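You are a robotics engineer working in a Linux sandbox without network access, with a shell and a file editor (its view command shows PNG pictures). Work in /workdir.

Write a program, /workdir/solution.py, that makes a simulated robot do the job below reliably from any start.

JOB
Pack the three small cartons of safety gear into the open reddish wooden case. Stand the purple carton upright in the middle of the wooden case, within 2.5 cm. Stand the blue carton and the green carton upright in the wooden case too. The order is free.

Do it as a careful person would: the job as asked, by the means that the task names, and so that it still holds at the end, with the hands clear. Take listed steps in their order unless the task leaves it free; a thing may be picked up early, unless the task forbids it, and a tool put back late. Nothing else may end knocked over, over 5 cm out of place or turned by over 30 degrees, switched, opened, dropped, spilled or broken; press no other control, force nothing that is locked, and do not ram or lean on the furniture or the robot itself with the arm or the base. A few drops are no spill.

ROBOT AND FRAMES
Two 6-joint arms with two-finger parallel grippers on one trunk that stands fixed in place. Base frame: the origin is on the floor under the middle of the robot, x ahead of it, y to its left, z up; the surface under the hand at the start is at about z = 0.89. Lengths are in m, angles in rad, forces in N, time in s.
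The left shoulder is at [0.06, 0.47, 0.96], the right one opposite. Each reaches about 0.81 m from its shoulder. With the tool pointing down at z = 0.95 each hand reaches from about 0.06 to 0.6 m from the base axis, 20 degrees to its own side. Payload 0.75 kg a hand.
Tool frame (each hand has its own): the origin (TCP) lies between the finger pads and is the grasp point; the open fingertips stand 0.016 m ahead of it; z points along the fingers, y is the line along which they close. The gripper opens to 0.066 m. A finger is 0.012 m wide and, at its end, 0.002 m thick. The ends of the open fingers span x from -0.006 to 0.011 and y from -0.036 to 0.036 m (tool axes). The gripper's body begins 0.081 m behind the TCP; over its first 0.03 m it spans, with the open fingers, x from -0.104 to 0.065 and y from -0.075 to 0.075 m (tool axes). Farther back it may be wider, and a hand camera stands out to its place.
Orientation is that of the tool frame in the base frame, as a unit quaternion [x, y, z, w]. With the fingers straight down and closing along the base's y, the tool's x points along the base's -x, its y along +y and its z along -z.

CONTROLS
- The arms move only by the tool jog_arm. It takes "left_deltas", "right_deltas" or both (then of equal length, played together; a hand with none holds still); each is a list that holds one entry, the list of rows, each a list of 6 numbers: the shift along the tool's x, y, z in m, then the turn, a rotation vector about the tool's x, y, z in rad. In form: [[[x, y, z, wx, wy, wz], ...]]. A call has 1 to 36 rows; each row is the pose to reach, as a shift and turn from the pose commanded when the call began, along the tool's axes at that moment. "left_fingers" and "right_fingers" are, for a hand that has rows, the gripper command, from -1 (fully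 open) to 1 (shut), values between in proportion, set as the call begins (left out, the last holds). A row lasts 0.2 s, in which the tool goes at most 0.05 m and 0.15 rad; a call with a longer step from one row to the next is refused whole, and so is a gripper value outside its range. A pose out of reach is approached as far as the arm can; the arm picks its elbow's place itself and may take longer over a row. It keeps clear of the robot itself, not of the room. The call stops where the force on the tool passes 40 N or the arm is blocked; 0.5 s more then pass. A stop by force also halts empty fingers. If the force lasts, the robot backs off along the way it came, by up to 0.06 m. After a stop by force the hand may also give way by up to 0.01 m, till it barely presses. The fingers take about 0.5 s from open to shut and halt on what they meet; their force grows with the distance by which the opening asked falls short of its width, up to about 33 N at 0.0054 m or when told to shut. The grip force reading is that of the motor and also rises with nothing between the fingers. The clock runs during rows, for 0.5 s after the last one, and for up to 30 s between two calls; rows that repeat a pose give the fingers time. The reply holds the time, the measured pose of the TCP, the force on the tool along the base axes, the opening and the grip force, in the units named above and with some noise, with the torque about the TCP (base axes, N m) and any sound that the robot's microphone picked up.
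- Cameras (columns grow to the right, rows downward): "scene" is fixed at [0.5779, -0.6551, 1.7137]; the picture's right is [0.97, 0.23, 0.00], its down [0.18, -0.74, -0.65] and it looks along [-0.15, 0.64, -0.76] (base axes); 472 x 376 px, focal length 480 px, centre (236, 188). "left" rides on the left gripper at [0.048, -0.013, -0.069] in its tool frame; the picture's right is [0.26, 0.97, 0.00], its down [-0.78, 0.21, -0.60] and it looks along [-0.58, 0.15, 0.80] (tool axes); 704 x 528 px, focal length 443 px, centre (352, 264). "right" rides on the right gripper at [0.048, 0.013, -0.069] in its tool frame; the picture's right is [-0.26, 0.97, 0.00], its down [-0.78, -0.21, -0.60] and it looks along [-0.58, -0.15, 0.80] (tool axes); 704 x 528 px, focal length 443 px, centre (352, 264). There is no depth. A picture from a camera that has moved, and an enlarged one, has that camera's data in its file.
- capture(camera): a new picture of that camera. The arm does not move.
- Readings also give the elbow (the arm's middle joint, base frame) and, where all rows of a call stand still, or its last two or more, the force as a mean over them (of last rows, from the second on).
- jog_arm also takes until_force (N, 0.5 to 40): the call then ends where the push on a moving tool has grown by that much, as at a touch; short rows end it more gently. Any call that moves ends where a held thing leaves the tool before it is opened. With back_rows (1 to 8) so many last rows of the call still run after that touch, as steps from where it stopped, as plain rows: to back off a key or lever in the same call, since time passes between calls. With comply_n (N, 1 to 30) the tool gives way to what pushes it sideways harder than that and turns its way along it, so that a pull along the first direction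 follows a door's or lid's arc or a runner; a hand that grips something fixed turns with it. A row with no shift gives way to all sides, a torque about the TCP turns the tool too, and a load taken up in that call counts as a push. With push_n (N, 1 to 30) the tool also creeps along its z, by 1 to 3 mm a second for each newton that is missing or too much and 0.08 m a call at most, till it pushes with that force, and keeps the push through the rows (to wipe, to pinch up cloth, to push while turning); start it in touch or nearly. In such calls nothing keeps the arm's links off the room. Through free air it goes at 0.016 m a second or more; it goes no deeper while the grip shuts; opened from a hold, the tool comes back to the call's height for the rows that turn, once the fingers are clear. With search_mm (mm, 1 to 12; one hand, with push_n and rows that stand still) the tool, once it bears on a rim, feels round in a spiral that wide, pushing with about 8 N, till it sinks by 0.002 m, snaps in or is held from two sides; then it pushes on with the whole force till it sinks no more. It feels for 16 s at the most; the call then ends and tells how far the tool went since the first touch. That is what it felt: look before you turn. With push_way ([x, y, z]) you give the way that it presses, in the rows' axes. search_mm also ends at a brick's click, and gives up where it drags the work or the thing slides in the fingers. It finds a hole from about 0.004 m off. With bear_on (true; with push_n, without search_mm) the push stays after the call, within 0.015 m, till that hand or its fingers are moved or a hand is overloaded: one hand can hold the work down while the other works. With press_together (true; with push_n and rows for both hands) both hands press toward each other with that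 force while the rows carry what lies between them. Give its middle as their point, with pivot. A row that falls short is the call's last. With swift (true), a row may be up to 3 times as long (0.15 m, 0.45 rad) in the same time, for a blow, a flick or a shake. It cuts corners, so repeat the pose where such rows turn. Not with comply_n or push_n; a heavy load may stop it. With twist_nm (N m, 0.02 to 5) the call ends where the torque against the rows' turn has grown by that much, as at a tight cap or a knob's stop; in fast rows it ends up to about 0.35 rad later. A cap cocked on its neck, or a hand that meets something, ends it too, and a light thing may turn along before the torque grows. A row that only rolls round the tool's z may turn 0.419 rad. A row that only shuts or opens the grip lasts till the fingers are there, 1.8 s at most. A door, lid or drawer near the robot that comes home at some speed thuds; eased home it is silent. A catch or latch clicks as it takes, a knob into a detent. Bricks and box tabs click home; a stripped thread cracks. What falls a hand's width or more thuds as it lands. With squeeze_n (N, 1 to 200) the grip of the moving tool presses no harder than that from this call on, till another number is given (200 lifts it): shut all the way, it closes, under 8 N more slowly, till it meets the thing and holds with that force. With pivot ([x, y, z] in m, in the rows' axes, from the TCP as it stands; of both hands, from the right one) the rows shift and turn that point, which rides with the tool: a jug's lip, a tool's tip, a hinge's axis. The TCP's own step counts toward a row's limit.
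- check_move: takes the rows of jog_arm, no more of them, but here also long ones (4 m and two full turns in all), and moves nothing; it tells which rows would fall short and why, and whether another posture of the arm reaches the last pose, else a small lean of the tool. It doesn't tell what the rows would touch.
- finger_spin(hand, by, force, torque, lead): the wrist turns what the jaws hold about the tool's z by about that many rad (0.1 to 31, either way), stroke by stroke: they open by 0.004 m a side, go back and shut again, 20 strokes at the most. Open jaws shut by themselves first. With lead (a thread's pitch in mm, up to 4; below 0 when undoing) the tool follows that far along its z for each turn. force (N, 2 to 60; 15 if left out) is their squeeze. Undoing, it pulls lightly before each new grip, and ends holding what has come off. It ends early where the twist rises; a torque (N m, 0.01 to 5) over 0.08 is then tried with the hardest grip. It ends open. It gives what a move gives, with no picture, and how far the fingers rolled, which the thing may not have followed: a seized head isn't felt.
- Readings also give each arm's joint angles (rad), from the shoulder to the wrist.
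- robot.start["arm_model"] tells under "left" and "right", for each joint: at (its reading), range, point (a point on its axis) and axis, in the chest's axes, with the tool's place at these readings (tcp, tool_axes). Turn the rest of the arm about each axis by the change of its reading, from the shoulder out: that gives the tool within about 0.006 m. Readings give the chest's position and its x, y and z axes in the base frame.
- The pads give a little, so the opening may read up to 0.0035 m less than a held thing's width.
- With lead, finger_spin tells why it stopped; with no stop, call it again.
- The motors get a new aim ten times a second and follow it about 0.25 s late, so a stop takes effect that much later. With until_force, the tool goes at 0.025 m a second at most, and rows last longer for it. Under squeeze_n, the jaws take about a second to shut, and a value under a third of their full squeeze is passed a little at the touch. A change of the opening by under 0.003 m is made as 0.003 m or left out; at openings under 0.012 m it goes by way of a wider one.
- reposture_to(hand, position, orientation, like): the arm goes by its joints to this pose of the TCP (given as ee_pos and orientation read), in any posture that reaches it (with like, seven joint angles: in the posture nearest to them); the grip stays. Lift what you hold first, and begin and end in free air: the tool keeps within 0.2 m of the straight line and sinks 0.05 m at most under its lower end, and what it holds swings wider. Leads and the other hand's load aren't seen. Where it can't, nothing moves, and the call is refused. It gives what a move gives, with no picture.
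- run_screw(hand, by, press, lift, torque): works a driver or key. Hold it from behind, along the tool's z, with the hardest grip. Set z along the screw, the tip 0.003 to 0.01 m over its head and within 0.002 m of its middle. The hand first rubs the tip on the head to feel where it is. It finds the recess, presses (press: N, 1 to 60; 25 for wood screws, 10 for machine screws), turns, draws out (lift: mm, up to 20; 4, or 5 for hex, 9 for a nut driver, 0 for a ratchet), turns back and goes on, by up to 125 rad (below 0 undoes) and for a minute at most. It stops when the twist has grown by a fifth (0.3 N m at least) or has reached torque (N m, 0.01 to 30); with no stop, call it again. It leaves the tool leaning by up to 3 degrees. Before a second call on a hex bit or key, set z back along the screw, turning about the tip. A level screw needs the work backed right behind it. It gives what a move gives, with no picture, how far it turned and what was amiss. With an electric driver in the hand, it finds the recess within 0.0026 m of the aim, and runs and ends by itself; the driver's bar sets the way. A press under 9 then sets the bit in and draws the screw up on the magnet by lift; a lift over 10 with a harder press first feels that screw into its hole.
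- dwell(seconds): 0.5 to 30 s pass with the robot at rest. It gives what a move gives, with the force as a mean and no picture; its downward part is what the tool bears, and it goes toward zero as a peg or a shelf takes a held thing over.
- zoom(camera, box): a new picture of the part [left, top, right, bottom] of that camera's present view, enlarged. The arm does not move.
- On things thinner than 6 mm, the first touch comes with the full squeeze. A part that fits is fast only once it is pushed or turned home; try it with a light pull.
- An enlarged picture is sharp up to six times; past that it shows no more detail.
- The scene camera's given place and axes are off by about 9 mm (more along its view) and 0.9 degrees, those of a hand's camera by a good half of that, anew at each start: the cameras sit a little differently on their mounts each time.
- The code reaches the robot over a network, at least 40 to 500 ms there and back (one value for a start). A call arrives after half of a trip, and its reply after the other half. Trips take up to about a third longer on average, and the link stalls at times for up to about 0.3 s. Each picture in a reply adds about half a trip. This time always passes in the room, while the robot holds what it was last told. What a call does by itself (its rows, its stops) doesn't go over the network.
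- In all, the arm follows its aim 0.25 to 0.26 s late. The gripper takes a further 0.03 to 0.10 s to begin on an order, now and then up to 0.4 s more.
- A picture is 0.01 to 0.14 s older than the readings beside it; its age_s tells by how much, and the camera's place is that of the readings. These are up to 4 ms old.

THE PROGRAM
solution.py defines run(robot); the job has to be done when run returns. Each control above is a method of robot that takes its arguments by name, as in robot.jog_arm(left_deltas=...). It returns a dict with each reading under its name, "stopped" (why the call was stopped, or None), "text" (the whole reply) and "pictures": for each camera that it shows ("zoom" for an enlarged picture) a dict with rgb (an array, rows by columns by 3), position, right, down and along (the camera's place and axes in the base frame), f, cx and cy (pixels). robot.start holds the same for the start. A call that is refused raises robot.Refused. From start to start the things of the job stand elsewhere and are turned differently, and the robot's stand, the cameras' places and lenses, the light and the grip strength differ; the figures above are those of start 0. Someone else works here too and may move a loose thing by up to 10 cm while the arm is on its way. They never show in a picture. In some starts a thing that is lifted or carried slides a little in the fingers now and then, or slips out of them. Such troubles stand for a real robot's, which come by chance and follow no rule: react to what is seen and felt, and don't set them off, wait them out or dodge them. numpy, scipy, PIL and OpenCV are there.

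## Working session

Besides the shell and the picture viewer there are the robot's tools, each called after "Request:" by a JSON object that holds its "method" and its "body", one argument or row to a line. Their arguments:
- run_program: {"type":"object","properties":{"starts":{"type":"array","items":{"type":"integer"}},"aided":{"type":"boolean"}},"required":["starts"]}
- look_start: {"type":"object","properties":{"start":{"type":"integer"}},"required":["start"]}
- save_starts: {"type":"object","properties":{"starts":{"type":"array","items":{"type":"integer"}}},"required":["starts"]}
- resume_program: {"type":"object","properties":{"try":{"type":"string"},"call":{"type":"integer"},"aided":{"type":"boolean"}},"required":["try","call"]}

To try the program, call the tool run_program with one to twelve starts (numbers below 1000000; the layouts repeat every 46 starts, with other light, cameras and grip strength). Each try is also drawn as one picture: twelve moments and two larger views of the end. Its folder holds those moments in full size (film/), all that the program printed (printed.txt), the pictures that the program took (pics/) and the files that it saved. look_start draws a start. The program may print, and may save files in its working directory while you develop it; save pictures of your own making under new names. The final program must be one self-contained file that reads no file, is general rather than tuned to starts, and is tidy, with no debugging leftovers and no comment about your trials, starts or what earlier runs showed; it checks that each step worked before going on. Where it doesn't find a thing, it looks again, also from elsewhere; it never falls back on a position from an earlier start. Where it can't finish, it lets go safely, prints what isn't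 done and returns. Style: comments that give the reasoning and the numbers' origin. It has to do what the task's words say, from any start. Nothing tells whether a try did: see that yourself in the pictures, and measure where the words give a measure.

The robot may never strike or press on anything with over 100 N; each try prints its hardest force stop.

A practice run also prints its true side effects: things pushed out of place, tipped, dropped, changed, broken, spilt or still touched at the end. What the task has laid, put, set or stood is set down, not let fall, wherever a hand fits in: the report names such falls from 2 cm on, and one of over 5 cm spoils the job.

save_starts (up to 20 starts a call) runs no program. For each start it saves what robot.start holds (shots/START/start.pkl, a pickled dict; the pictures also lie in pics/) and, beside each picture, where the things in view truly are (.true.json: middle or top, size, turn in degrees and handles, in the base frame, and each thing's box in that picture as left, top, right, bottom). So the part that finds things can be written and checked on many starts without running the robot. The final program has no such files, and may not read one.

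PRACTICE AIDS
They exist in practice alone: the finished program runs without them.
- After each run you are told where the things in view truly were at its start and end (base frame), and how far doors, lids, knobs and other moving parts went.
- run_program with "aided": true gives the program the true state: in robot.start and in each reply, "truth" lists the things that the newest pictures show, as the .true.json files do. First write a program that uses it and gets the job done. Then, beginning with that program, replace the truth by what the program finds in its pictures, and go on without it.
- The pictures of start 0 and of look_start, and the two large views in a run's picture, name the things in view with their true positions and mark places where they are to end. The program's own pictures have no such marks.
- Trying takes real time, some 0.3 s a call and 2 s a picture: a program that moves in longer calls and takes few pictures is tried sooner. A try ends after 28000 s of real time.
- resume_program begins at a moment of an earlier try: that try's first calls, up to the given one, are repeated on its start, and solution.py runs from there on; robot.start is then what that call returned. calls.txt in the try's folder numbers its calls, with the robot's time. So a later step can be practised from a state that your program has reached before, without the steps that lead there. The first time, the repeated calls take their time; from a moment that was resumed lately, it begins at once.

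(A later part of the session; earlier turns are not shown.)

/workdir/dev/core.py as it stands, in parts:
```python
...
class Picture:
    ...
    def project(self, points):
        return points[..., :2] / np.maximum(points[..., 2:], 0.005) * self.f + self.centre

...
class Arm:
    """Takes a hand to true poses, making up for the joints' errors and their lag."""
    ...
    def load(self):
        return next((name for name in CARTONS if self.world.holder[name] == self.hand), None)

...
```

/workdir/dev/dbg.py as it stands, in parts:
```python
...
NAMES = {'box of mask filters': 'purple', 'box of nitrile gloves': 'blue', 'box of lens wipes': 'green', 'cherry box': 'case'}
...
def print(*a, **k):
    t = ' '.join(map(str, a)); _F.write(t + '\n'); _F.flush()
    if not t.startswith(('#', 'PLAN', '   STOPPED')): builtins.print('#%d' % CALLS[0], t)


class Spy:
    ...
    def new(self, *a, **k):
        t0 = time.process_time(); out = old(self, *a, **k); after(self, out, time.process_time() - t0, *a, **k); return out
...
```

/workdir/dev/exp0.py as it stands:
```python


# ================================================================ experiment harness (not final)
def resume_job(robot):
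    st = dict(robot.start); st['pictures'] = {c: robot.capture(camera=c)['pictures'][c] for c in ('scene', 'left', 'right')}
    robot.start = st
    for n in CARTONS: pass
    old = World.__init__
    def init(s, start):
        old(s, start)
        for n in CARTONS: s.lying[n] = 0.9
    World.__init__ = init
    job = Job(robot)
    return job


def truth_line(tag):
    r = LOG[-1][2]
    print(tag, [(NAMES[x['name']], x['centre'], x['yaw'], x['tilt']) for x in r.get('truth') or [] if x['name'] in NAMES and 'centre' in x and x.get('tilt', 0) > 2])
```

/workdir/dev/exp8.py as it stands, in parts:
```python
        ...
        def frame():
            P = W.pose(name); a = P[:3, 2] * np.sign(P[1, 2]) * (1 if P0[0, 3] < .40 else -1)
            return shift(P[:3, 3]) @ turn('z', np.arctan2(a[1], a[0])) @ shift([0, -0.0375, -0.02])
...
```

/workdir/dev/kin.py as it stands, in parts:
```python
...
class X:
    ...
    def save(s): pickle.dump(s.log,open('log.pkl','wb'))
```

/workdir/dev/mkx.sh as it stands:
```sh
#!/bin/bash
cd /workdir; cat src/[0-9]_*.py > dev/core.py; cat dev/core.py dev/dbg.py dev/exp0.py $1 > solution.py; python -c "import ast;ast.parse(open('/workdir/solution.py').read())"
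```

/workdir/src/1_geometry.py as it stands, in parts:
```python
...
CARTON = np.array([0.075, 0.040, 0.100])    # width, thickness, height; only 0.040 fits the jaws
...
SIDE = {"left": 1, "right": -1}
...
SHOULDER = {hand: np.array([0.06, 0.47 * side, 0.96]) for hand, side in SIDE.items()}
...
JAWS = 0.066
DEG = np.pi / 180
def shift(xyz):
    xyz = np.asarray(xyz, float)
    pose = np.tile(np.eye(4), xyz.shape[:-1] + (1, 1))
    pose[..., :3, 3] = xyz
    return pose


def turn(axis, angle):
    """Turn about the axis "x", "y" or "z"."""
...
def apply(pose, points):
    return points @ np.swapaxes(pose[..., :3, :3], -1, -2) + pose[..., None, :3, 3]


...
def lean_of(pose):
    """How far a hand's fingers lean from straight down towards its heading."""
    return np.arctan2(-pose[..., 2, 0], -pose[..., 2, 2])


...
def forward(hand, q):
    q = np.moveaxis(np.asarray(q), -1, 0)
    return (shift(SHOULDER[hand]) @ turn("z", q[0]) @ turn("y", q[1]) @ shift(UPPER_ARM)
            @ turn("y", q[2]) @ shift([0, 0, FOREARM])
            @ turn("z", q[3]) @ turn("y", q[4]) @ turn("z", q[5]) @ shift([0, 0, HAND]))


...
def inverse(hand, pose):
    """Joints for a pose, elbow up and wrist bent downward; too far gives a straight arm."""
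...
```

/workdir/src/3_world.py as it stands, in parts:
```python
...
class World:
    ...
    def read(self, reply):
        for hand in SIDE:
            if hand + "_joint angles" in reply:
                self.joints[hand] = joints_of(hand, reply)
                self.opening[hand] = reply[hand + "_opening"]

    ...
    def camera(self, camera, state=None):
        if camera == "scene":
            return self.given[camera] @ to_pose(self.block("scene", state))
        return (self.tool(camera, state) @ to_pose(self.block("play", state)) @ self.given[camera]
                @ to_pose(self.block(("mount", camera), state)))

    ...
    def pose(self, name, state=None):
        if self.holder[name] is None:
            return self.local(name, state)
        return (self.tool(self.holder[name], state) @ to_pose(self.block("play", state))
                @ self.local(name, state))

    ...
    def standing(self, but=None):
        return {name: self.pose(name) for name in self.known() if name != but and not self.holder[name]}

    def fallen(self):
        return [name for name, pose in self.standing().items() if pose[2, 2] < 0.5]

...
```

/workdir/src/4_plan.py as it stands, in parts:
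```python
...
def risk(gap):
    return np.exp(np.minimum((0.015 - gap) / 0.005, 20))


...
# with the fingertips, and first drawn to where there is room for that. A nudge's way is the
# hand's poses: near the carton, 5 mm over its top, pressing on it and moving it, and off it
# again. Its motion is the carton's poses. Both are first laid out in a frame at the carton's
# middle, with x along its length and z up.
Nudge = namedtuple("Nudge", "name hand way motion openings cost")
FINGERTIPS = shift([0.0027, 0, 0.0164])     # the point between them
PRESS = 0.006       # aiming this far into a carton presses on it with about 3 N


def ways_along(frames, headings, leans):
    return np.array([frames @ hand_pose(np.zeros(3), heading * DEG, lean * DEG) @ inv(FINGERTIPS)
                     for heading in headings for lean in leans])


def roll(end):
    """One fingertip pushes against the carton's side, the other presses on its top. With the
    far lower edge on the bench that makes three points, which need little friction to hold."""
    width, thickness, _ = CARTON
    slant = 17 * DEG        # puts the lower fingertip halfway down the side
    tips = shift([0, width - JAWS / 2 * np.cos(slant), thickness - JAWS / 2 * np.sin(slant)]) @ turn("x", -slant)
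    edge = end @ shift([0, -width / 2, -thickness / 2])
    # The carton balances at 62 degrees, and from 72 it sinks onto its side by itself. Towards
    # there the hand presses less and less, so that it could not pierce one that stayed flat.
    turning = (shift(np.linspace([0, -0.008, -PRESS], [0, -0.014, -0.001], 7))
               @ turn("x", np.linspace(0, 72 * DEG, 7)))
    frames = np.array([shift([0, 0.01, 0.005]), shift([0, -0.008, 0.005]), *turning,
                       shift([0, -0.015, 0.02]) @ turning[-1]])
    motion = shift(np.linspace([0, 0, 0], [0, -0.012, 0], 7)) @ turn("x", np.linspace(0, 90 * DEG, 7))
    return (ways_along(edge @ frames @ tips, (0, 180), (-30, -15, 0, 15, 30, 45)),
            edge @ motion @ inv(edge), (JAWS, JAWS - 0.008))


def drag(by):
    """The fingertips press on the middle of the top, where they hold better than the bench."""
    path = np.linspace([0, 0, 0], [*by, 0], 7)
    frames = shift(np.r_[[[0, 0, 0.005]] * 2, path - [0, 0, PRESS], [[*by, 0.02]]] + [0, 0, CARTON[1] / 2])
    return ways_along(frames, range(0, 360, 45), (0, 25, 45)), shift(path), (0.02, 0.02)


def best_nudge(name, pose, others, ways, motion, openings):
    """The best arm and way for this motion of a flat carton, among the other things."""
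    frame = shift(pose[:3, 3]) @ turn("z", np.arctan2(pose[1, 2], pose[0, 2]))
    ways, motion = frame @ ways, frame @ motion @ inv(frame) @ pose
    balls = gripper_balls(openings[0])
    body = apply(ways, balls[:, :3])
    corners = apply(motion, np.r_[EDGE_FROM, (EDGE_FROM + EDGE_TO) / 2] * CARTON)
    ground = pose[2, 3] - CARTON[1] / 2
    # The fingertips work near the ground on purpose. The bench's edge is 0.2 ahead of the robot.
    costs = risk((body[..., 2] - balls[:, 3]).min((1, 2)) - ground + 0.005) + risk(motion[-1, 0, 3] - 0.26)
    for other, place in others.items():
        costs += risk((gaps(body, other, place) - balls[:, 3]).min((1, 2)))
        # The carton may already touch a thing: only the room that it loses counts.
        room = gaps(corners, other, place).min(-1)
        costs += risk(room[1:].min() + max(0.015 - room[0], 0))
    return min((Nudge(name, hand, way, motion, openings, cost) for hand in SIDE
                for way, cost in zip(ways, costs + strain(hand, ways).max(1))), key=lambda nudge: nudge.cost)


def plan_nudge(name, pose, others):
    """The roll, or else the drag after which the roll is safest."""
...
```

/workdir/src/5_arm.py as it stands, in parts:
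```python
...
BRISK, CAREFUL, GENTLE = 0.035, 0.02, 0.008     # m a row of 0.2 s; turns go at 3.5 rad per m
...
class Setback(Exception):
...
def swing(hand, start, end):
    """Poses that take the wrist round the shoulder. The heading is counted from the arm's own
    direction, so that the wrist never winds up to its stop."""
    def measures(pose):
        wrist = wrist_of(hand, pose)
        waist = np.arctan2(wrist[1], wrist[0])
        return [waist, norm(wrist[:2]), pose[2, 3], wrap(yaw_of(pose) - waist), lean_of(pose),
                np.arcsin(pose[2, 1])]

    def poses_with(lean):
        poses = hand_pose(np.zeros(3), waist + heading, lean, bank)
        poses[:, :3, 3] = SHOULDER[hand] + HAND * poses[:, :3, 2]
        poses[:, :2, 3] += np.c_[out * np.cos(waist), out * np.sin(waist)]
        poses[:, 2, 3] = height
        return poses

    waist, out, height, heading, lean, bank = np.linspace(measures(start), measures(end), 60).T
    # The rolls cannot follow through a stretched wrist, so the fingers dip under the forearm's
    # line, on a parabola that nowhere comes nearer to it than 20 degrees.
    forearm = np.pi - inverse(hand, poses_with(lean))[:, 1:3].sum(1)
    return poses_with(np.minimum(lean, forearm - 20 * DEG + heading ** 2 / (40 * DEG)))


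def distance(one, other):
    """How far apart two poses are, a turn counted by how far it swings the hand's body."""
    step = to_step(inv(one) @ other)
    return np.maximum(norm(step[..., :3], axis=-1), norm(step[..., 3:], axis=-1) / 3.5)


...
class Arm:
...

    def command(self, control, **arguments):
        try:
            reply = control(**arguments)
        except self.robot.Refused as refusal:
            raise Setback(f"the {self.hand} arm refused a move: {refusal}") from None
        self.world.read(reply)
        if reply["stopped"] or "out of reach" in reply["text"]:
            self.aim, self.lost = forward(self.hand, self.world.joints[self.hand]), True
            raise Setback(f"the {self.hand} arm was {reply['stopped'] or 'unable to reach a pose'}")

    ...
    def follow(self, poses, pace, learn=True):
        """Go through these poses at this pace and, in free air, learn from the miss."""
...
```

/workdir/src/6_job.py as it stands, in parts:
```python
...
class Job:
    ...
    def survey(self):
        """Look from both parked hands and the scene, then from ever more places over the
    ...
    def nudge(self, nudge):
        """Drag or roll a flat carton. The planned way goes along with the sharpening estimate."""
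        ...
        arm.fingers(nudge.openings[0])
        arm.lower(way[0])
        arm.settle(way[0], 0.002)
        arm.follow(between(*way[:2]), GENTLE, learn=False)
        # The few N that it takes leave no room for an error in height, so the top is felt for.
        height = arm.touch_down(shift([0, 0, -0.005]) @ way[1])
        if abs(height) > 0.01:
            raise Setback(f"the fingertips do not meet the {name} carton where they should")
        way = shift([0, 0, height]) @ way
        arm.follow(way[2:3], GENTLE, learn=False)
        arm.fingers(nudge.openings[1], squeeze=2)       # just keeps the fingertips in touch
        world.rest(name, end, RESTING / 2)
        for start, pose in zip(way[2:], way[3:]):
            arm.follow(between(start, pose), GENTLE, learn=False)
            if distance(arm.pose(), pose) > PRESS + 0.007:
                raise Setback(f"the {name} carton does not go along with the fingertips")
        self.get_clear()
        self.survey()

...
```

```bash
cd /workdir && sed -n 110,206p src/1_geometry.py; python - <<'EOF'
import pickle, numpy as np
L = pickle.load(open('runs/041_start7/log.pkl','rb'))
for i in range(97,117):
    k,a,r = L[i]
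    print(i,k, len(a.get('right_deltas',[[]])[0]), np.degrees(r['right_joint angles']).round(0), r['right_ee_pos'], r['text'][:0], [l for l in r['text'].split('\n') if 'reach' in l][:1])
EOF
```

```text
    """The six moving joints, with the left arm's mirrored ones signed like the right's."""
    side = -SIDE[hand]
    return np.array(reply[hand + "_joint angles"])[[0, 1, 3, 4, 5, 6]] * [side, 1, 1, side, 1, side]


def forward(hand, q):
    q = np.moveaxis(np.asarray(q), -1, 0)
    return (shift(SHOULDER[hand]) @ turn("z", q[0]) @ turn("y", q[1]) @ shift(UPPER_ARM)
            @ turn("y", q[2]) @ shift([0, 0, FOREARM])
            @ turn("z", q[3]) @ turn("y", q[4]) @ turn("z", q[5]) @ shift([0, 0, HAND]))


def wrist_of(hand, pose):
    return pose[..., :3, 3] - HAND * pose[..., :3, 2] - SHOULDER[hand]


def inverse(hand, pose):
    """Joints for a pose, elbow up and wrist bent downward; too far gives a straight arm."""
    wrist = wrist_of(hand, pose)
    upper, crank = norm(UPPER_ARM), np.arctan2(UPPER_ARM[0], UPPER_ARM[2])
    cosine = ((wrist ** 2).sum(-1) - upper ** 2 - FOREARM ** 2) / (2 * upper * FOREARM)
    bend = np.arccos(np.clip(cosine, -1, 1))
    waist = np.arctan2(wrist[..., 1], wrist[..., 0])
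    shoulder = (np.arctan2(norm(wrist[..., :2], axis=-1), wrist[..., 2]) - crank
                - np.arctan2(FOREARM * np.sin(bend), upper + FOREARM * np.cos(bend)))
    rest = turn("y", -(shoulder + bend + crank)) @ turn("z", -waist) @ pose
    return np.stack([waist, shoulder, bend + crank,
                     np.arctan2(rest[..., 1, 2], rest[..., 0, 2]),
                     np.arccos(np.clip(rest[..., 2, 2], -1, 1)),
                     np.arctan2(rest[..., 2, 1], -rest[..., 2, 0])], -1)


def joint_room(q):
    """Least angle left to a joint's end. The ends are arm_model's, less 5 degrees for the
    joints' errors; the wrist also keeps from stretching, where its two rolls line up, and
    from turning over."""
    low = np.array([-120, -99, 20, -120, 15, -168]) * DEG
    high = np.array([120, 65, 165, 120, 121, 168]) * DEG
    return np.minimum(q - low, high - q).min(-1)


def within_reach(hand, pose):
    """The pose, with the hand leant away from the shoulder as far as the wrist lies out of
    reach. That keeps the TCP in its place; what 25 degrees leave over, it is drawn in."""
    line, fingers = pose[..., :3, 3] - SHOULDER[hand], pose[..., :3, 2]
    span = norm(line, axis=-1, keepdims=True)
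    bent = np.arccos(np.clip((line * fingers).sum(-1, keepdims=True) / span, -1, 1))
    most = np.arccos(np.clip((span ** 2 + HAND ** 2 - REACH ** 2) / (2 * span * HAND), -1, 1))
    axis = np.cross(fingers, line)
    spin = axis / (norm(axis, axis=-1, keepdims=True) + 1e-12) * np.clip(bent - most, 0, 25 * DEG)
    pose = pose.copy()
    pose[..., :3, :3] = Rotation.from_rotvec(spin).as_matrix() @ pose[..., :3, :3]
    wrist = wrist_of(hand, pose)
    out = norm(wrist[..., :2], axis=-1, keepdims=True)
    excess = np.maximum(out - np.sqrt(np.maximum(REACH ** 2 - wrist[..., 2:] ** 2, 0.01)), 0)
    return shift(-wrist * [1, 1, 0] * excess / out) @ pose


def finger_section(z, opening):
    """Corners (low x, high x, inner y, outer y) of the finger on the +y side at this z.
    A finger is a wedge; the two sections were measured in the hand cameras' pictures."""
    tip = np.array([-0.0022, 0.0076, 0.0, 0.0022])          # at z = 0.0164
    root = np.array([-0.0217, 0.0195, 0.0052, 0.0255])      # at z = -0.040
    return tip + (root - tip) * (0.0164 - z) / 0.0564 + np.array([0, 0, 0.5, 0.5]) * opening


def gripper_balls(opening):
    """The hand as balls (x, y, z, radius in the tool frame), within the stated spans."""
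    balls = []
    for z in (0.016, 0.004, -0.008, -0.02, -0.035, -0.05, -0.065):
        low, high, _, outer = finger_section(z, opening)
        across = (low, high) if z > -0.01 else (low, (low + high) / 2, high)
        balls += [(x, side * outer, z, 0) for x in across for side in (1, -1)]
    balls += [(x, y, -0.094, 0.014) for x in (-0.022, 0.022)
              for y in (-0.064, -0.032, 0, 0.032, 0.064)]                   # the jaws' rail
    balls += [(0.054, y, -0.078, 0.012) for y in (-0.013, 0.013)]           # the camera
    balls += [(-0.075, 0, -0.1, 0.034)]                                     # block opposite it
    balls += [(0, 0, z, 0.036) for z in (-0.13, -0.165, -0.2)]              # the wrist
    return np.array(balls)


def case_walls(pose):
    """The four walls as (pose, size)."""
    walls = []
    for axis, side in itertools.product((0, 1), (1, -1)):
        size = CASE.copy()
        size[axis] = WALL
        walls.append((pose @ shift(side * (CASE - size) / 2), size))
    return walls


def in_case(case, xyz):
    return bool((np.abs(apply(inv(case), np.array([xyz]))[0, :2]) < CASE[:2] / 2 - WALL).all())


def half_height(pose, size=CARTON):
    return np.abs(pose[..., 2, :3]) @ size / 2
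97 jog_arm 4 [ 33.  40.   0.  66.  50. 103. 135.] [0.3569, -0.1029, 0.959]  []
98 jog_arm 5 [ 33.  37.   0.  53.  53. 113. 149.] [0.359, -0.1027, 1.0557]  []
99 jog_arm 16 [ 30.  26.   0.  65.  36. 125. 127.] [0.331, -0.2057, 1.0685]  ['right hand out of reach, approached as far as the arm can: row 4 (row 4: joint 5 at its end (1 is at the shoulder); short by 0.034 m and 0.122 rad)']
100 reposture_to 0 [ 30.  26.   0.  65.  36. 125. 127.] [0.3312, -0.206, 1.0682]  []
101 jog_arm 16 [ 29.  25.   0.  67.  34. 125. 123.] [0.3295, -0.2143, 1.0646]  ['right hand out of reach, approached as far as the arm can: row 1 (row 1: joint 5 at its end (1 is at the shoulder); short by 0.013 m and 0.035 rad)']
102 reposture_to 0 [ 29.  25.   0.  67.  34. 125. 123.] [0.3295, -0.2147, 1.0645]  []
103 jog_arm 15 [ 29.  24.   0.  69.  32. 125. 121.] [0.3285, -0.2227, 1.0617]  ['right hand out of reach, approached as far as the arm can: row 1 (row 1: joint 5 at its end (1 is at the shoulder); short by 0.012 m and 0.035 rad)']
104 reposture_to 0 [ 29.  24.   0.  69.  32. 125. 121.] [0.3285, -0.223, 1.0613]  []
105 jog_arm 15 [ 29.  23.   0.  70.  29. 125. 118.] [0.3282, -0.2313, 1.0593]  ['right hand out of reach, approached as far as the arm can: row 1 (row 1: joint 5 at its end (1 is at the shoulder); short by 0.012 m and 0.035 rad)']
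106 reposture_to 0 [ 29.  23.   0.  70.  29. 125. 118.] [0.3284, -0.2319, 1.0591]  []
107 jog_arm 15 [ 29.  23.   0.  71.  27. 125. 114.] [0.3276, -0.2417, 1.0577]  ['right hand out of reach, approached as far as the arm can: row 1 (row 1: joint 5 at its end (1 is at the shoulder); short by 0.009 m and 0.035 rad)']
108 reposture_to 0 [ 28.  22.   0.  71.  27. 125. 114.] [0.3276, -0.2421, 1.0576]  []
109 jog_arm 14 [ 28.  22.   0.  73.  24. 125. 111.] [0.3267, -0.2512, 1.055]  ['right hand out of reach, approached as far as the arm can: row 1 (row 1: joint 5 at its end (1 is at the shoulder); short by 0.01 m and 0.035 rad)']
110 reposture_to 0 [ 28.  22.   0.  73.  24. 125. 111.] [0.3268, -0.2517, 1.055]  []
111 jog_arm 14 [ 28.  21.   0.  73.  22. 125. 108.] [0.3275, -0.2586, 1.0533]  ['right hand out of reach, approached as far as the arm can: row 1 (row 1: joint 5 at its end (1 is at the shoulder); short by 0.011 m and 0.035 rad)']
112 reposture_to 0 [ 28.  21.   0.  73.  22. 125. 108.] [0.3272, -0.2589, 1.0542]  []
113 jog_arm 13 [ 28.  19.   0.  75.  17. 125. 103.] [0.3282, -0.2754, 1.054]  ['right hand out of reach, approached as far as the arm can: row 2 (row 2: joint 5 at its end (1 is at the shoulder); short by 0.022 m and 0.07 rad)']
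114 reposture_to 0 [ 28.  19.   0.  75.  17. 125. 103.] [0.3281, -0.2756, 1.0542]  []
115 jog_arm 12 [ 16.  -7.   0.  94. -26.  98.  24.] [0.3788, -0.4725, 1.1022]  []
116 jog_arm 12 [  1. -37.   0. 112.  24.  84. -51.] [0.2806, -0.3858, 1.1436]  []
```

```bash
cd /workdir && ls runs/041_start25/ runs/041_start25/pics | head -80; cat dev/fall.py
```

```text
runs/041_start25/:
calls.txt
film
film.png
log.pkl
pics
printed.txt
solution.py
trace.txt

runs/041_start25/pics:
000_left.json
000_left.png
000_right.json
000_right.png
000_scene.json
000_scene.png
006_left.json
006_left.png
007_right.json
007_right.png
008_zoom.json
008_zoom.png
013_zoom.json
013_zoom.png
014_right.json
014_right.png
017_zoom.json
017_zoom.png
018_right.json
018_right.png
021_right.json
021_right.png
025_right.json
025_right.png
030_left.json
030_left.png
031_zoom.json
031_zoom.png
032_right.json
032_right.png
036_left.json
036_left.png
037_zoom.json
037_zoom.png
038_right.json
038_right.png
044_left.json
044_left.png
045_zoom.json
045_zoom.png
046_right.json
046_right.png
061_zoom.json
061_zoom.png
062_right.json
062_right.png
067_zoom.json
067_zoom.png
068_left.json
068_left.png
071_zoom.json
071_zoom.png
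072_left.json
072_left.png
078_left.json
078_left.png
082_left.json
082_left.png
085_right.json
085_right.png
086_zoom.json
086_zoom.png
088_left.json
088_left.png
091_right.json
091_right.png
092_zoom.json
092_zoom.png
093_left.json
"""offline: a carton falls near where it stood; can it be righted and packed?"""
import sys,glob,json,time;sys.path.insert(0,'dev')
from core import *
NAMES = {'box of mask filters': 'purple', 'box of nitrile gloves': 'blue', 'box of lens wipes': 'green', 'cherry box': 'case'}
def layout(s):
    P={}
    for f in glob.glob(f'shots/{s}/pics/*.true.json')+glob.glob(f'shots/{s}/*.true.json'):
        j=json.load(open(f))
        for x in (j if isinstance(j,list) else j.get('things',j.get('truth'))):
            if x['name'] in NAMES and 'centre' in x: P[NAMES[x['name']]]=shift(x['centre'])@turn('z',x['yaw']*DEG)
    return P
class W:
    def __init__(s,P): s.P=P; s.holder=dict.fromkeys(THINGS)
    def standing(s,but=None): return {k:v for k,v in s.P.items() if k!=but}
    def pose(s,n): return s.P[n]
def one(s,rng,flat):
    P=layout(s)
    if len(P)<4: return
    places={n:[] for n in CARTONS}; todo=list(CARTONS)
    for _ in range(rng.integers(3)):
        m=Planner(W(P),places,[]).first_move(todo); places[m.name].append(P[m.name][:2,3]); P[m.name]=m.target
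        if in_case(P['case'],m.target[:3,3]): todo.remove(m.name)
    name=Planner(W(P),places,[]).first_move(todo).name; places[name].append(P[name][:2,3])
    while True:
        Q=shift([*(P[name][:2,3]+rng.normal(size=2)*.05),BENCH+(.02 if flat else .0375)])@turn('z',rng.uniform(0,6.3))@POSTURES[2 if flat else 1]
        pts=apply(Q,np.r_[EDGE_FROM,(EDGE_FROM+EDGE_TO)/2]*CARTON)
        if Q[0,3]>.25 and not in_case(P['case'],Q[:3,3]) and all(gaps(pts,o,p).min()>0 and (o=='case' or norm((p-Q)[:2,3])>.06) for o,p in P.items() if o!=name): break
    P[name]=Q; log=[]; t0=time.time(); gap=gaps(pts,'case',P['case']).min()
    for _ in range(9):
        if not todo: break
        m=Planner(W(P),places,[]).first_move(todo)
        if abs(P[name][2,1])>.9:
            n=plan_nudge(name,P[name],W(P).standing(name))
            if n.cost<(2*DETOUR if m else HOPELESS): P[name]=n.motion[-1]; log.append(('drag' if n.openings[0]<.03 else 'roll')+'%.0f'%n.cost); continue
            if not m: log.append('NO%.0f'%min(n.cost,999))
        if not m: break
        if m.name==name and P[name][2,2]<.5: log.append('take%.0f'%Stances(m.source[None],[m.grip]).costs(W(P).standing(name))[0,0])
        if not in_case(P['case'],P[m.name][:3,3]): places[m.name].append(P[m.name][:2,3])
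        P[m.name]=m.target; log.append(m.name[0])
        if in_case(P['case'],m.target[:3,3]): todo.remove(m.name)
    print(s,'OK ' if not todo else 'FAIL',name,Q[:2,3].round(2),'gap %.0f top %.0f'%(gap*1e3,np.arctan2(Q[1,2],Q[0,2])/DEG),' '.join(log),'' if not todo else P[name][:2,3].round(2),flush=True)
if __name__=='__main__':
    for s in range(46): one(s,np.random.default_rng(s+int(sys.argv[2])),sys.argv[1]=='flat')
```

```bash
cd /workdir && cat > dev/exp9.py <<'EOF'


VAR = dict()
def _go(robot):
    job = resume_job(robot)
    job.survey()
    w = job.world; name = w.fallen()[0]
    n = plan_nudge(name, w.pose(name), w.standing(but=name))
    print('NUDGE', n.hand, 'cost %.1f lean %.0f' % (n.cost, lean_of(n.way[0]) / DEG), (n.motion[0][:2, 3] * 1e3).round(), (n.motion[-1] - n.motion[0])[:2, 3] * 1e3)
    old = Arm.follow
    def fol(A, poses, pace, learn=True):
        old(A, poses, pace, learn)
        if len(poses) == 21:
            c = job.frame.project(apply(inv(w.camera('scene')), n.motion[0][None, :3, 3]))[0]
            r = robot.zoom(camera='scene', box=[int(c[0] - 45), int(c[1] - 50), int(c[0] + 45), int(c[1] + 25)])
            x = [x for x in r['truth'] if NAMES.get(x['name']) == name and 'centre' in x]
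            print('step', [(np.round(np.array(y['centre']) * 1e3), y['yaw'], y['tilt']) for y in x], 'open %.1f' % (w.opening[A.hand] * 1e3), 'miss', (A.pose() - poses[-1])[:3, 3] * 1e3)
    Arm.follow = fol
    job.nudge(n)
    print('after', (w.pose(name) - n.motion[-1])[:3, 3] * 1e3)
_run = _go
EOF
bash dev/mkx.sh dev/exp9.py; grep -n "^11[0-9]" runs/041_start25/calls.txt | cut -c1-100
```

```text
110:110 186.1 s jog_arm
111:111 187.8 s jog_arm
112:112 190.9 s jog_arm
113:113 191.2 s capture
114:114 192.2 s capture
115:115 193.1 s zoom
116:116 200.7 s jog_arm
117:117 202.2 s jog_arm
118:118 202.6 s zoom
119:119 203.4 s capture
```

Request:
{"method": "resume_program", "body": {
  "try": "041_start25",
  "call": 115,
  "aided": true
}}

```text
start 25: the program ran to its end; ended at 259 s after 46 calls; force stops 0; side effects: box lens wipes tipped; box lens wipes was dropped, not set down; picture: runs/042_start25/film.png
truly, at the start (base frame, m): box of mask filters middle [0.389, -0.214, 0.94], turned 90.0 degrees; cherry box top [0.664, -0.287, 0.9], turned 91.0 degrees; box of nitrile gloves middle [0.418, -0.348, 0.94], turned 84.0 degrees; box of lens wipes middle [0.527, 0.087, 0.94], turned -46.0 degrees; hex bolt middle [0.497, 0.698, 0.898], turned 40.0 degrees; sanding blank middle [0.69, 0.422, 0.905], turned 70.0 degrees; cherry box middle [0.664, -0.287, 0.925], turned 91.0 degrees; hex nut middle [0.786, 0.458, 0.899], turned 1.0 degrees
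truly, at the end (base frame, m): box of mask filters middle [0.663, -0.287, 0.95], turned -164.0 degrees; cherry box top [0.664, -0.287, 0.9], turned 91.0 degrees; box of nitrile gloves middle [0.418, -0.348, 0.94], turned 84.0 degrees; box of lens wipes middle [0.502, -0.02, 0.909], turned -45.0 degrees
#6 NUDGE right cost 4.6 lean 45 [526. -35.] [-49.9  48.4]
#6 The green carton lies flat; it is moved with the fingertips.
#23 step [(array([512., -30., 909.]), -44.0, 90)] open 66.0 miss [ 0.9 -0.5  0.7]
#28 step [(array([505., -23., 909.]), -45.0, 90)] open 57.0 miss [ 1.4 -0.9  4.1]
#30 step [(array([502., -20., 909.]), -45.0, 90)] open 57.0 miss [-0.2  0.3  3.5]
#32 step [(array([502., -20., 909.]), -45.0, 90)] open 57.0 miss [0.3 0.9 3.2]
#34 step [(array([502., -20., 909.]), -45.0, 90)] open 57.0 miss [0.1 0.1 1. ]
#36 step [(array([502., -20., 909.]), -45.0, 90)] open 57.0 miss [0.8 0.5 1.8]
#38 step [(array([502., -20., 909.]), -45.0, 90)] open 57.0 miss [-0.6  0.9  1.3]
#40 step [(array([502., -20., 909.]), -45.0, 90)] open 57.0 miss [1.7 0.4 2.6]
#46 after [ 33.7 -32.4 -17.4]
```

```bash
cd /workdir && ls runs/042_start25/pics/*zoom.png; python - <<'EOF'
from PIL import Image
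import glob
fs=sorted(glob.glob('runs/042_start25/pics/*zoom.png'))
fs=[f for f in fs if 120<int(f.split('/')[-1][:3])<160 or 22<=int(f.split('/')[-1][:3])<=40][:8]
print(fs)
ims=[Image.open(f).convert('RGB') for f in fs]
w,h=ims[0].size; print(w,h)
M=Image.new('RGB',(w*3,h*2))
for i,im in enumerate(ims[:6]): M.paste(im.resize((w,h)),(i%3*w,i//3*h))
M.thumbnail((1500,1000)); M.save('dev/a.png')
EOF
```

```text
runs/042_start25/pics/140_zoom.png
runs/042_start25/pics/146_zoom.png
runs/042_start25/pics/151_zoom.png
runs/042_start25/pics/165_zoom.png
runs/042_start25/pics/171_zoom.png
runs/042_start25/pics/173_zoom.png
runs/042_start25/pics/175_zoom.png
runs/042_start25/pics/178_zoom.png
runs/042_start25/pics/180_zoom.png
runs/042_start25/pics/182_zoom.png
runs/042_start25/pics/184_zoom.png
runs/042_start25/pics/191_zoom.png
['runs/042_start25/pics/140_zoom.png', 'runs/042_start25/pics/146_zoom.png', 'runs/042_start25/pics/151_zoom.png']
472 376
```

View /workdir/dev/a.png

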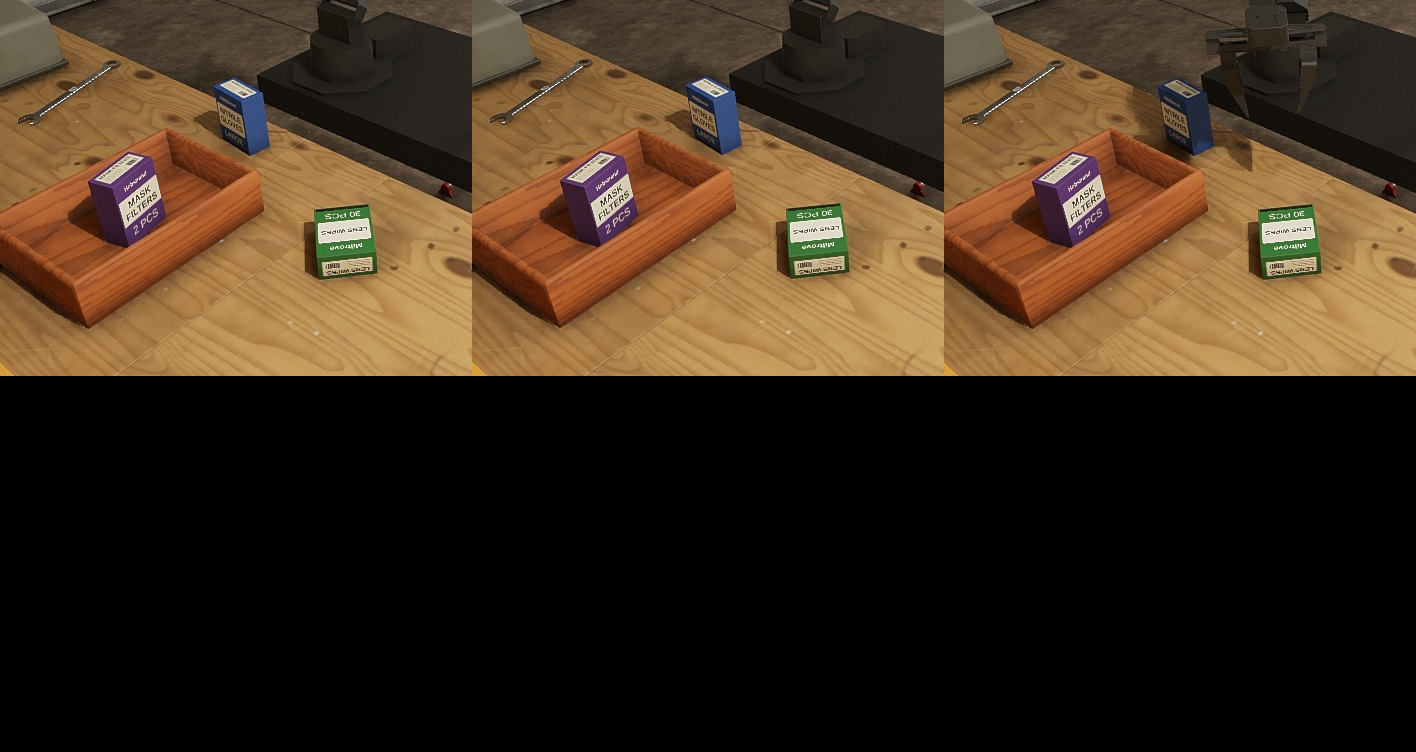

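```bash
cd /workdir && python - <<'EOF'
from PIL import Image
fs=['runs/042_start25/pics/%d_zoom.png'%k for k in (165,171,173,175,178,180)]
ims=[Image.open(f).convert('RGB') for f in fs]
w,h=ims[0].size; print(w,h)
M=Image.new('RGB',(w*3,h*2))
for i,im in enumerate(ims[:6]): M.paste(im.resize((w,h)),(i%3*w,i//3*h))
M.thumbnail((1400,1000)); M.save('dev/a.png')
EOF
grep -n "nl$\|fingers" runs/042_start25/trace.txt | cut -c1-150 | head -20
```

```text
472 376
10:#9   r t205 fingers 66 -> 66.0 force 0.1
16:#15   r t214 n18 to [534 -56 968] miss [ 0.3 -0.   0.9] 0.7deg F[2 0 6] open 66.0 q4 35 nl
18:#17   r t216 fingers 66 -> 66.0 force 0.0
19:#18   r t218 n7 to [534 -57 938] miss [0.5 0.7 0.1] 0.5deg F[ 0 -1  6] open 66.0 q4 32 nl
23:#22   r t222 n21 to [521 -44 938] miss [ 0.9 -0.5  0.7] 0.3deg F[18 12 -5] open 66.0 q4 32 nl
25:#24   r t224 n1 to [521 -44 932] miss [0.6 0.7 5.9] 0.5deg F[-2 -2  7] open 66.0 q4 31 nl
26:#25   r t225 n1 to [521 -44 932] miss [0.6 0.7 6. ] 0.5deg F[-2 -3  7] open 66.0 q4 31 nl
27:#26   r t228 fingers 58 -> 57.8 force 1.5
28:#27   r t230 n21 to [513 -36 942] miss [ 1.4 -0.9  4.1] 0.7deg F[12  8 -4] open 57.0 q4 27 nl
30:#29   r t234 n21 to [504 -27 949] miss [-0.2  0.3  3.5] 0.5deg F[ 5  4 -7] open 57.0 q4 27 nl
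32:#31   r t237 n21 to [494 -18 954] miss [0.3 0.9 3.2] 0.5deg F[-4 -7  3] open 57.0 q4 32 nl
34:#33   r t240 n21 to [484  -8 956] miss [0.1 0.1 1. ] 0.6deg F[ -7 -15   2] open 57.0 q4 38 nl
36:#35   r t243 n21 to [474   2 955] miss [0.8 0.5 1.8] 0.8deg F[ -7 -16   3] open 57.0 q4 46 nl
38:#37   r t246 n21 to [464  12 952] miss [-0.6  0.9  1.3] 0.8deg F[ -6 -16   3] open 57.0 q4 54 nl
40:#39   r t248 n21 to [453  22 972] miss [1.7 0.4 2.6] 0.2deg F[ 2  1 -9] open 57.0 q4 56 nl
44:#43   r t257 fingers 66 -> 66.0 force 0.0
```

View /workdir/dev/a.png

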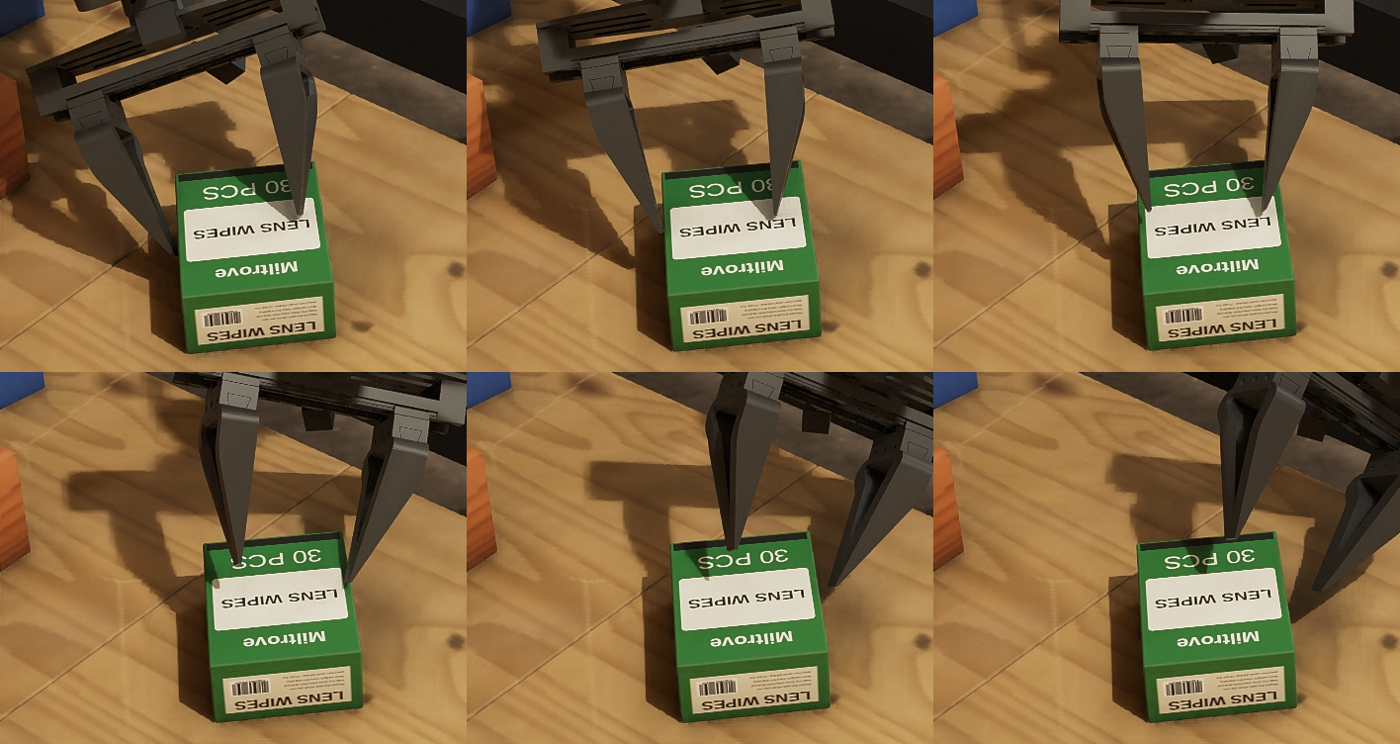

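```bash
cd /workdir && cp -r src dev/src_v6 && cat > dev/sub.py <<'EOF'
def sub(path, old, new):
    s = open(path).read()
    assert s.count(old) == 1, (path, old, s.count(old))
    open(path, 'w').write(s.replace(old, new))
EOF
python - <<'EOF'
import sys; sys.path.insert(0,'dev')
from sub import sub
P='src/4_plan.py'
sub(P, '''# hand's poses: near the carton, 5 mm over its top, pressing on it and moving it, and off it
# again. Its motion is the carton's poses. Both are first laid out in a frame at the carton's
# middle, with x along its length and z up.
Nudge = namedtuple("Nudge", "name hand way motion openings cost")
FINGERTIPS = shift([0.0027, 0, 0.0164])     # the point between them
PRESS = 0.006       # aiming this far into a carton presses on it with about 3 N
''', '''# hand's poses: near the carton, 5 mm over its top, seven that move it, and off it again. Its
# motion is the carton's poses. Both are first laid out in a frame at the carton's middle, with
# x along its length and z up. Its loads are the N with which the hand bears down on the way.
Nudge = namedtuple("Nudge", "name hand way motion openings loads cost")
FINGERTIPS = shift([0.0027, 0, 0.0164])     # the point between them
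PRESS = 5           # N: a third of what drives a fingertip through the card
''')
sub(P, '''    turning = (shift(np.linspace([0, -0.008, -PRESS], [0, -0.014, -0.001], 7))
               @ turn("x", np.linspace(0, 72 * DEG, 7)))
''', '''    turning = shift(np.linspace([0, -0.008, 0], [0, -0.014, 0], 7)) @ turn("x", np.linspace(0, 72 * DEG, 7))
    loads = np.r_[0, 0, np.linspace(PRESS, 1, 7), 0]
''')
sub(P, '''            edge @ motion @ inv(edge), (JAWS, JAWS - 0.008))''', '''            edge @ motion @ inv(edge), (JAWS, JAWS - 0.008), loads)''')
sub(P, '''    frames = shift(np.r_[[[0, 0, 0.005]] * 2, path - [0, 0, PRESS], [[*by, 0.02]]] + [0, 0, CARTON[1] / 2])
    return ways_along(frames, range(0, 360, 45), (0, 25, 45)), shift(path), (0.02, 0.02)
''', '''    frames = shift(np.r_[[[0, 0, 0.005]] * 2, path, [[*by, 0.02]]] + [0, 0, CARTON[1] / 2])
    loads = np.r_[0, 0, [PRESS] * 7, 0]
    return ways_along(frames, range(0, 360, 45), (0, 25, 45)), shift(path), (0.02, 0.02), loads
''')
sub(P, 'def best_nudge(name, pose, others, ways, motion, openings):', 'def best_nudge(name, pose, others, ways, motion, openings, loads):')
sub(P, '- ground + 0.005) + risk(', '- ground) + risk(')
sub(P, '''    # The fingertips work near the ground on purpose. The bench's edge is 0.2 ahead of the robot.
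''', '''    # The bench's edge is 0.2 ahead of the robot.
''')
sub(P, 'Nudge(name, hand, way, motion, openings, cost) for hand in SIDE', 'Nudge(name, hand, way, motion, openings, loads, cost) for hand in SIDE')
J='src/6_job.py'
sub(J, '''        way = shift([0, 0, height]) @ way
        arm.follow(way[2:3], GENTLE, learn=False)
''', '''        way = shift(np.outer(height - nudge.loads * arm.give(), [0, 0, 1])) @ way
        arm.follow(way[2:3], GENTLE, learn=False)
''')
sub(J, '''            if distance(arm.pose(), pose) > PRESS + 0.007:''', '''            if distance(arm.pose(), pose) > 2 * PRESS * arm.give():''')
A='src/5_arm.py'
sub(A, '''    def command(self, control, **arguments):''', '''    def give(self):
        """How far the hand stays behind for each N that holds it up. The joints are springs, so
        that grows with the square of its reach: the readings show 1.2 mm at 0.43, 2.6 at 0.63."""
        return 0.0065 * norm((self.pose()[:3, 3] - SHOULDER[self.hand])[:2]) ** 2

    def command(self, control, **arguments):''')
sub(A, '''    return poses_with(np.minimum(lean, forearm - 20 * DEG + heading ** 2 / (40 * DEG)))
''', '''    poses = poses_with(np.minimum(lean, forearm - 20 * DEG + heading ** 2 / (40 * DEG)))
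    # Nor can the wrist bend beyond its stop at 125 degrees.
    q = inverse(hand, poses)
    bent = q[:, 4] > 115 * DEG
    q[:, 4] = 115 * DEG
    return np.where(bent[:, None, None], forward(hand, q), poses)
''')
EOF
bash dev/mkx.sh dev/exp9.py; cat dev/lag.py | head -30
```

```text
import sys,pickle;sys.path.insert(0,'dev')
from core import *
np.set_printoptions(precision=2,suppress=True,linewidth=190)
def rd(h,r): return forward(h,joints_of(h,r))
def data(f,h):
    L=pickle.load(open(f,'rb'));r=L[0][2];aim=rd(h,r);q0=joints_of(h,r);out=[];nst=0
    for k,(n,a,r) in enumerate(L):
        if n=='reposture_to' and a['hand']==h:
            aim=shift(a['position']);aim[:3,:3]=Rotation.from_quat(a['orientation']).as_matrix();q0=joints_of(h,r);nst=0
        if n!='jog_arm' or h+'_deltas' not in a: continue
        aims=aim@to_pose(np.array(a[h+'_deltas'][0]));qc=inverse(h,np.r_[aim[None],aims]);q=joints_of(h,r)
        aim=aims[-1]
        if r['stopped']: aim=rd(h,r);q0=q;nst+=1;continue
        d=np.diff(qc,axis=0);way=np.zeros(6);run=np.zeros(6)
        for j in range(6):
            for x in d[::-1,j]:
                if way[j]==0 and abs(x)>1e-4: way[j]=np.sign(x)
                if x*way[j]<-1e-4: break
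                run[j]+=x
        out.append(dict(k=k,q=q,lag=(q-qc[-1])/DEG,run=run/DEG,moved=(q-q0)/DEG,last=d[-1]/DEG,nst=nst,held=r[h+'_opening']<.045,F=r[h+'_ft_force']));q0=q
    return out
if __name__=='__main__':
  for x in data(sys.argv[1],sys.argv[2]):
    if np.abs(x['run']).max()>0:
        P=forward(sys.argv[2],x['q']);w=wrist_of(sys.argv[2],P)
        print(x['k'],x['nst'],'H' if x['held'] else ' ','out %.2f'%norm(w[:2]),'| sh run %6.1f mv %6.1f last %5.2f lag %5.2f | el run %6.1f mv %6.1f lag %5.2f | wp run %6.1f mv %6.1f lag %5.2f'%(x['run'][1],x['moved'][1],x['last'][1],x['lag'][1],x['run'][2],x['moved'][2],x['lag'][2],x['run'][4],x['moved'][4],x['lag'][4]),x['lag'][[0,3,5]])
```

Request:
{"method": "resume_program", "body": {
  "try": "041_start25",
  "call": 115,
  "aided": true
}}

```text
start 25: the program ran to its end; ended at 259 s after 41 calls; force stops 0; side effects: box lens wipes tipped; box lens wipes was dropped, not set down; picture: runs/043_start25/film.png
truly, at the start (base frame, m): box of mask filters middle [0.389, -0.214, 0.94], turned 90.0 degrees; cherry box top [0.664, -0.287, 0.9], turned 91.0 degrees; box of nitrile gloves middle [0.418, -0.348, 0.94], turned 84.0 degrees; box of lens wipes middle [0.527, 0.087, 0.94], turned -46.0 degrees; hex bolt middle [0.497, 0.698, 0.898], turned 40.0 degrees; sanding blank middle [0.69, 0.422, 0.905], turned 70.0 degrees; cherry box middle [0.664, -0.287, 0.925], turned 91.0 degrees; hex nut middle [0.786, 0.458, 0.899], turned 1.0 degrees
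truly, at the end (base frame, m): box of mask filters middle [0.663, -0.287, 0.95], turned -164.0 degrees; cherry box top [0.664, -0.287, 0.9], turned 91.0 degrees; box of nitrile gloves middle [0.418, -0.348, 0.94], turned 84.0 degrees; box of lens wipes middle [0.467, 0.011, 0.927], turned 137.0 degrees
#6 NUDGE right cost 4.3 lean 45 [527. -36.] [-49.8  48.5]
#6 The green carton lies flat; it is moved with the fingertips.
#18 step [(array([513., -31., 909.]), -44.0, 90)] open 66.0 miss [ 1.5 -0.1 -1.1]
#23 step [(array([509., -27., 912.]), -45.0, 90)] open 57.8 miss [ 4.1 -2.6 11.5]
#25 step [(array([503., -21., 917.]), -44.0, 90)] open 57.5 miss [ 4.4 -0.8 11. ]
#27 step [(array([498., -16., 923.]), -44.0, 90)] open 57.8 miss [ 3.2  0.1 10.5]
#29 step [(array([492., -11., 928.]), -44.0, 90)] open 58.0 miss [ 2.1  0.9 11.2]
#31 step [(array([486.,  -5., 931.]), -44.0, 90)] open 58.0 miss [2.3 0.6 9.8]
#33 step [(array([479.,   1., 932.]), -44.0, 90)] open 58.0 miss [1.2 1.7 8.4]
#35 step [(array([467.,  11., 927.]), 137.0, 90)] open 57.0 miss [ 0.3 -0.7 -1.7]
#41 after [-3.6 -2.9  0.1]
```

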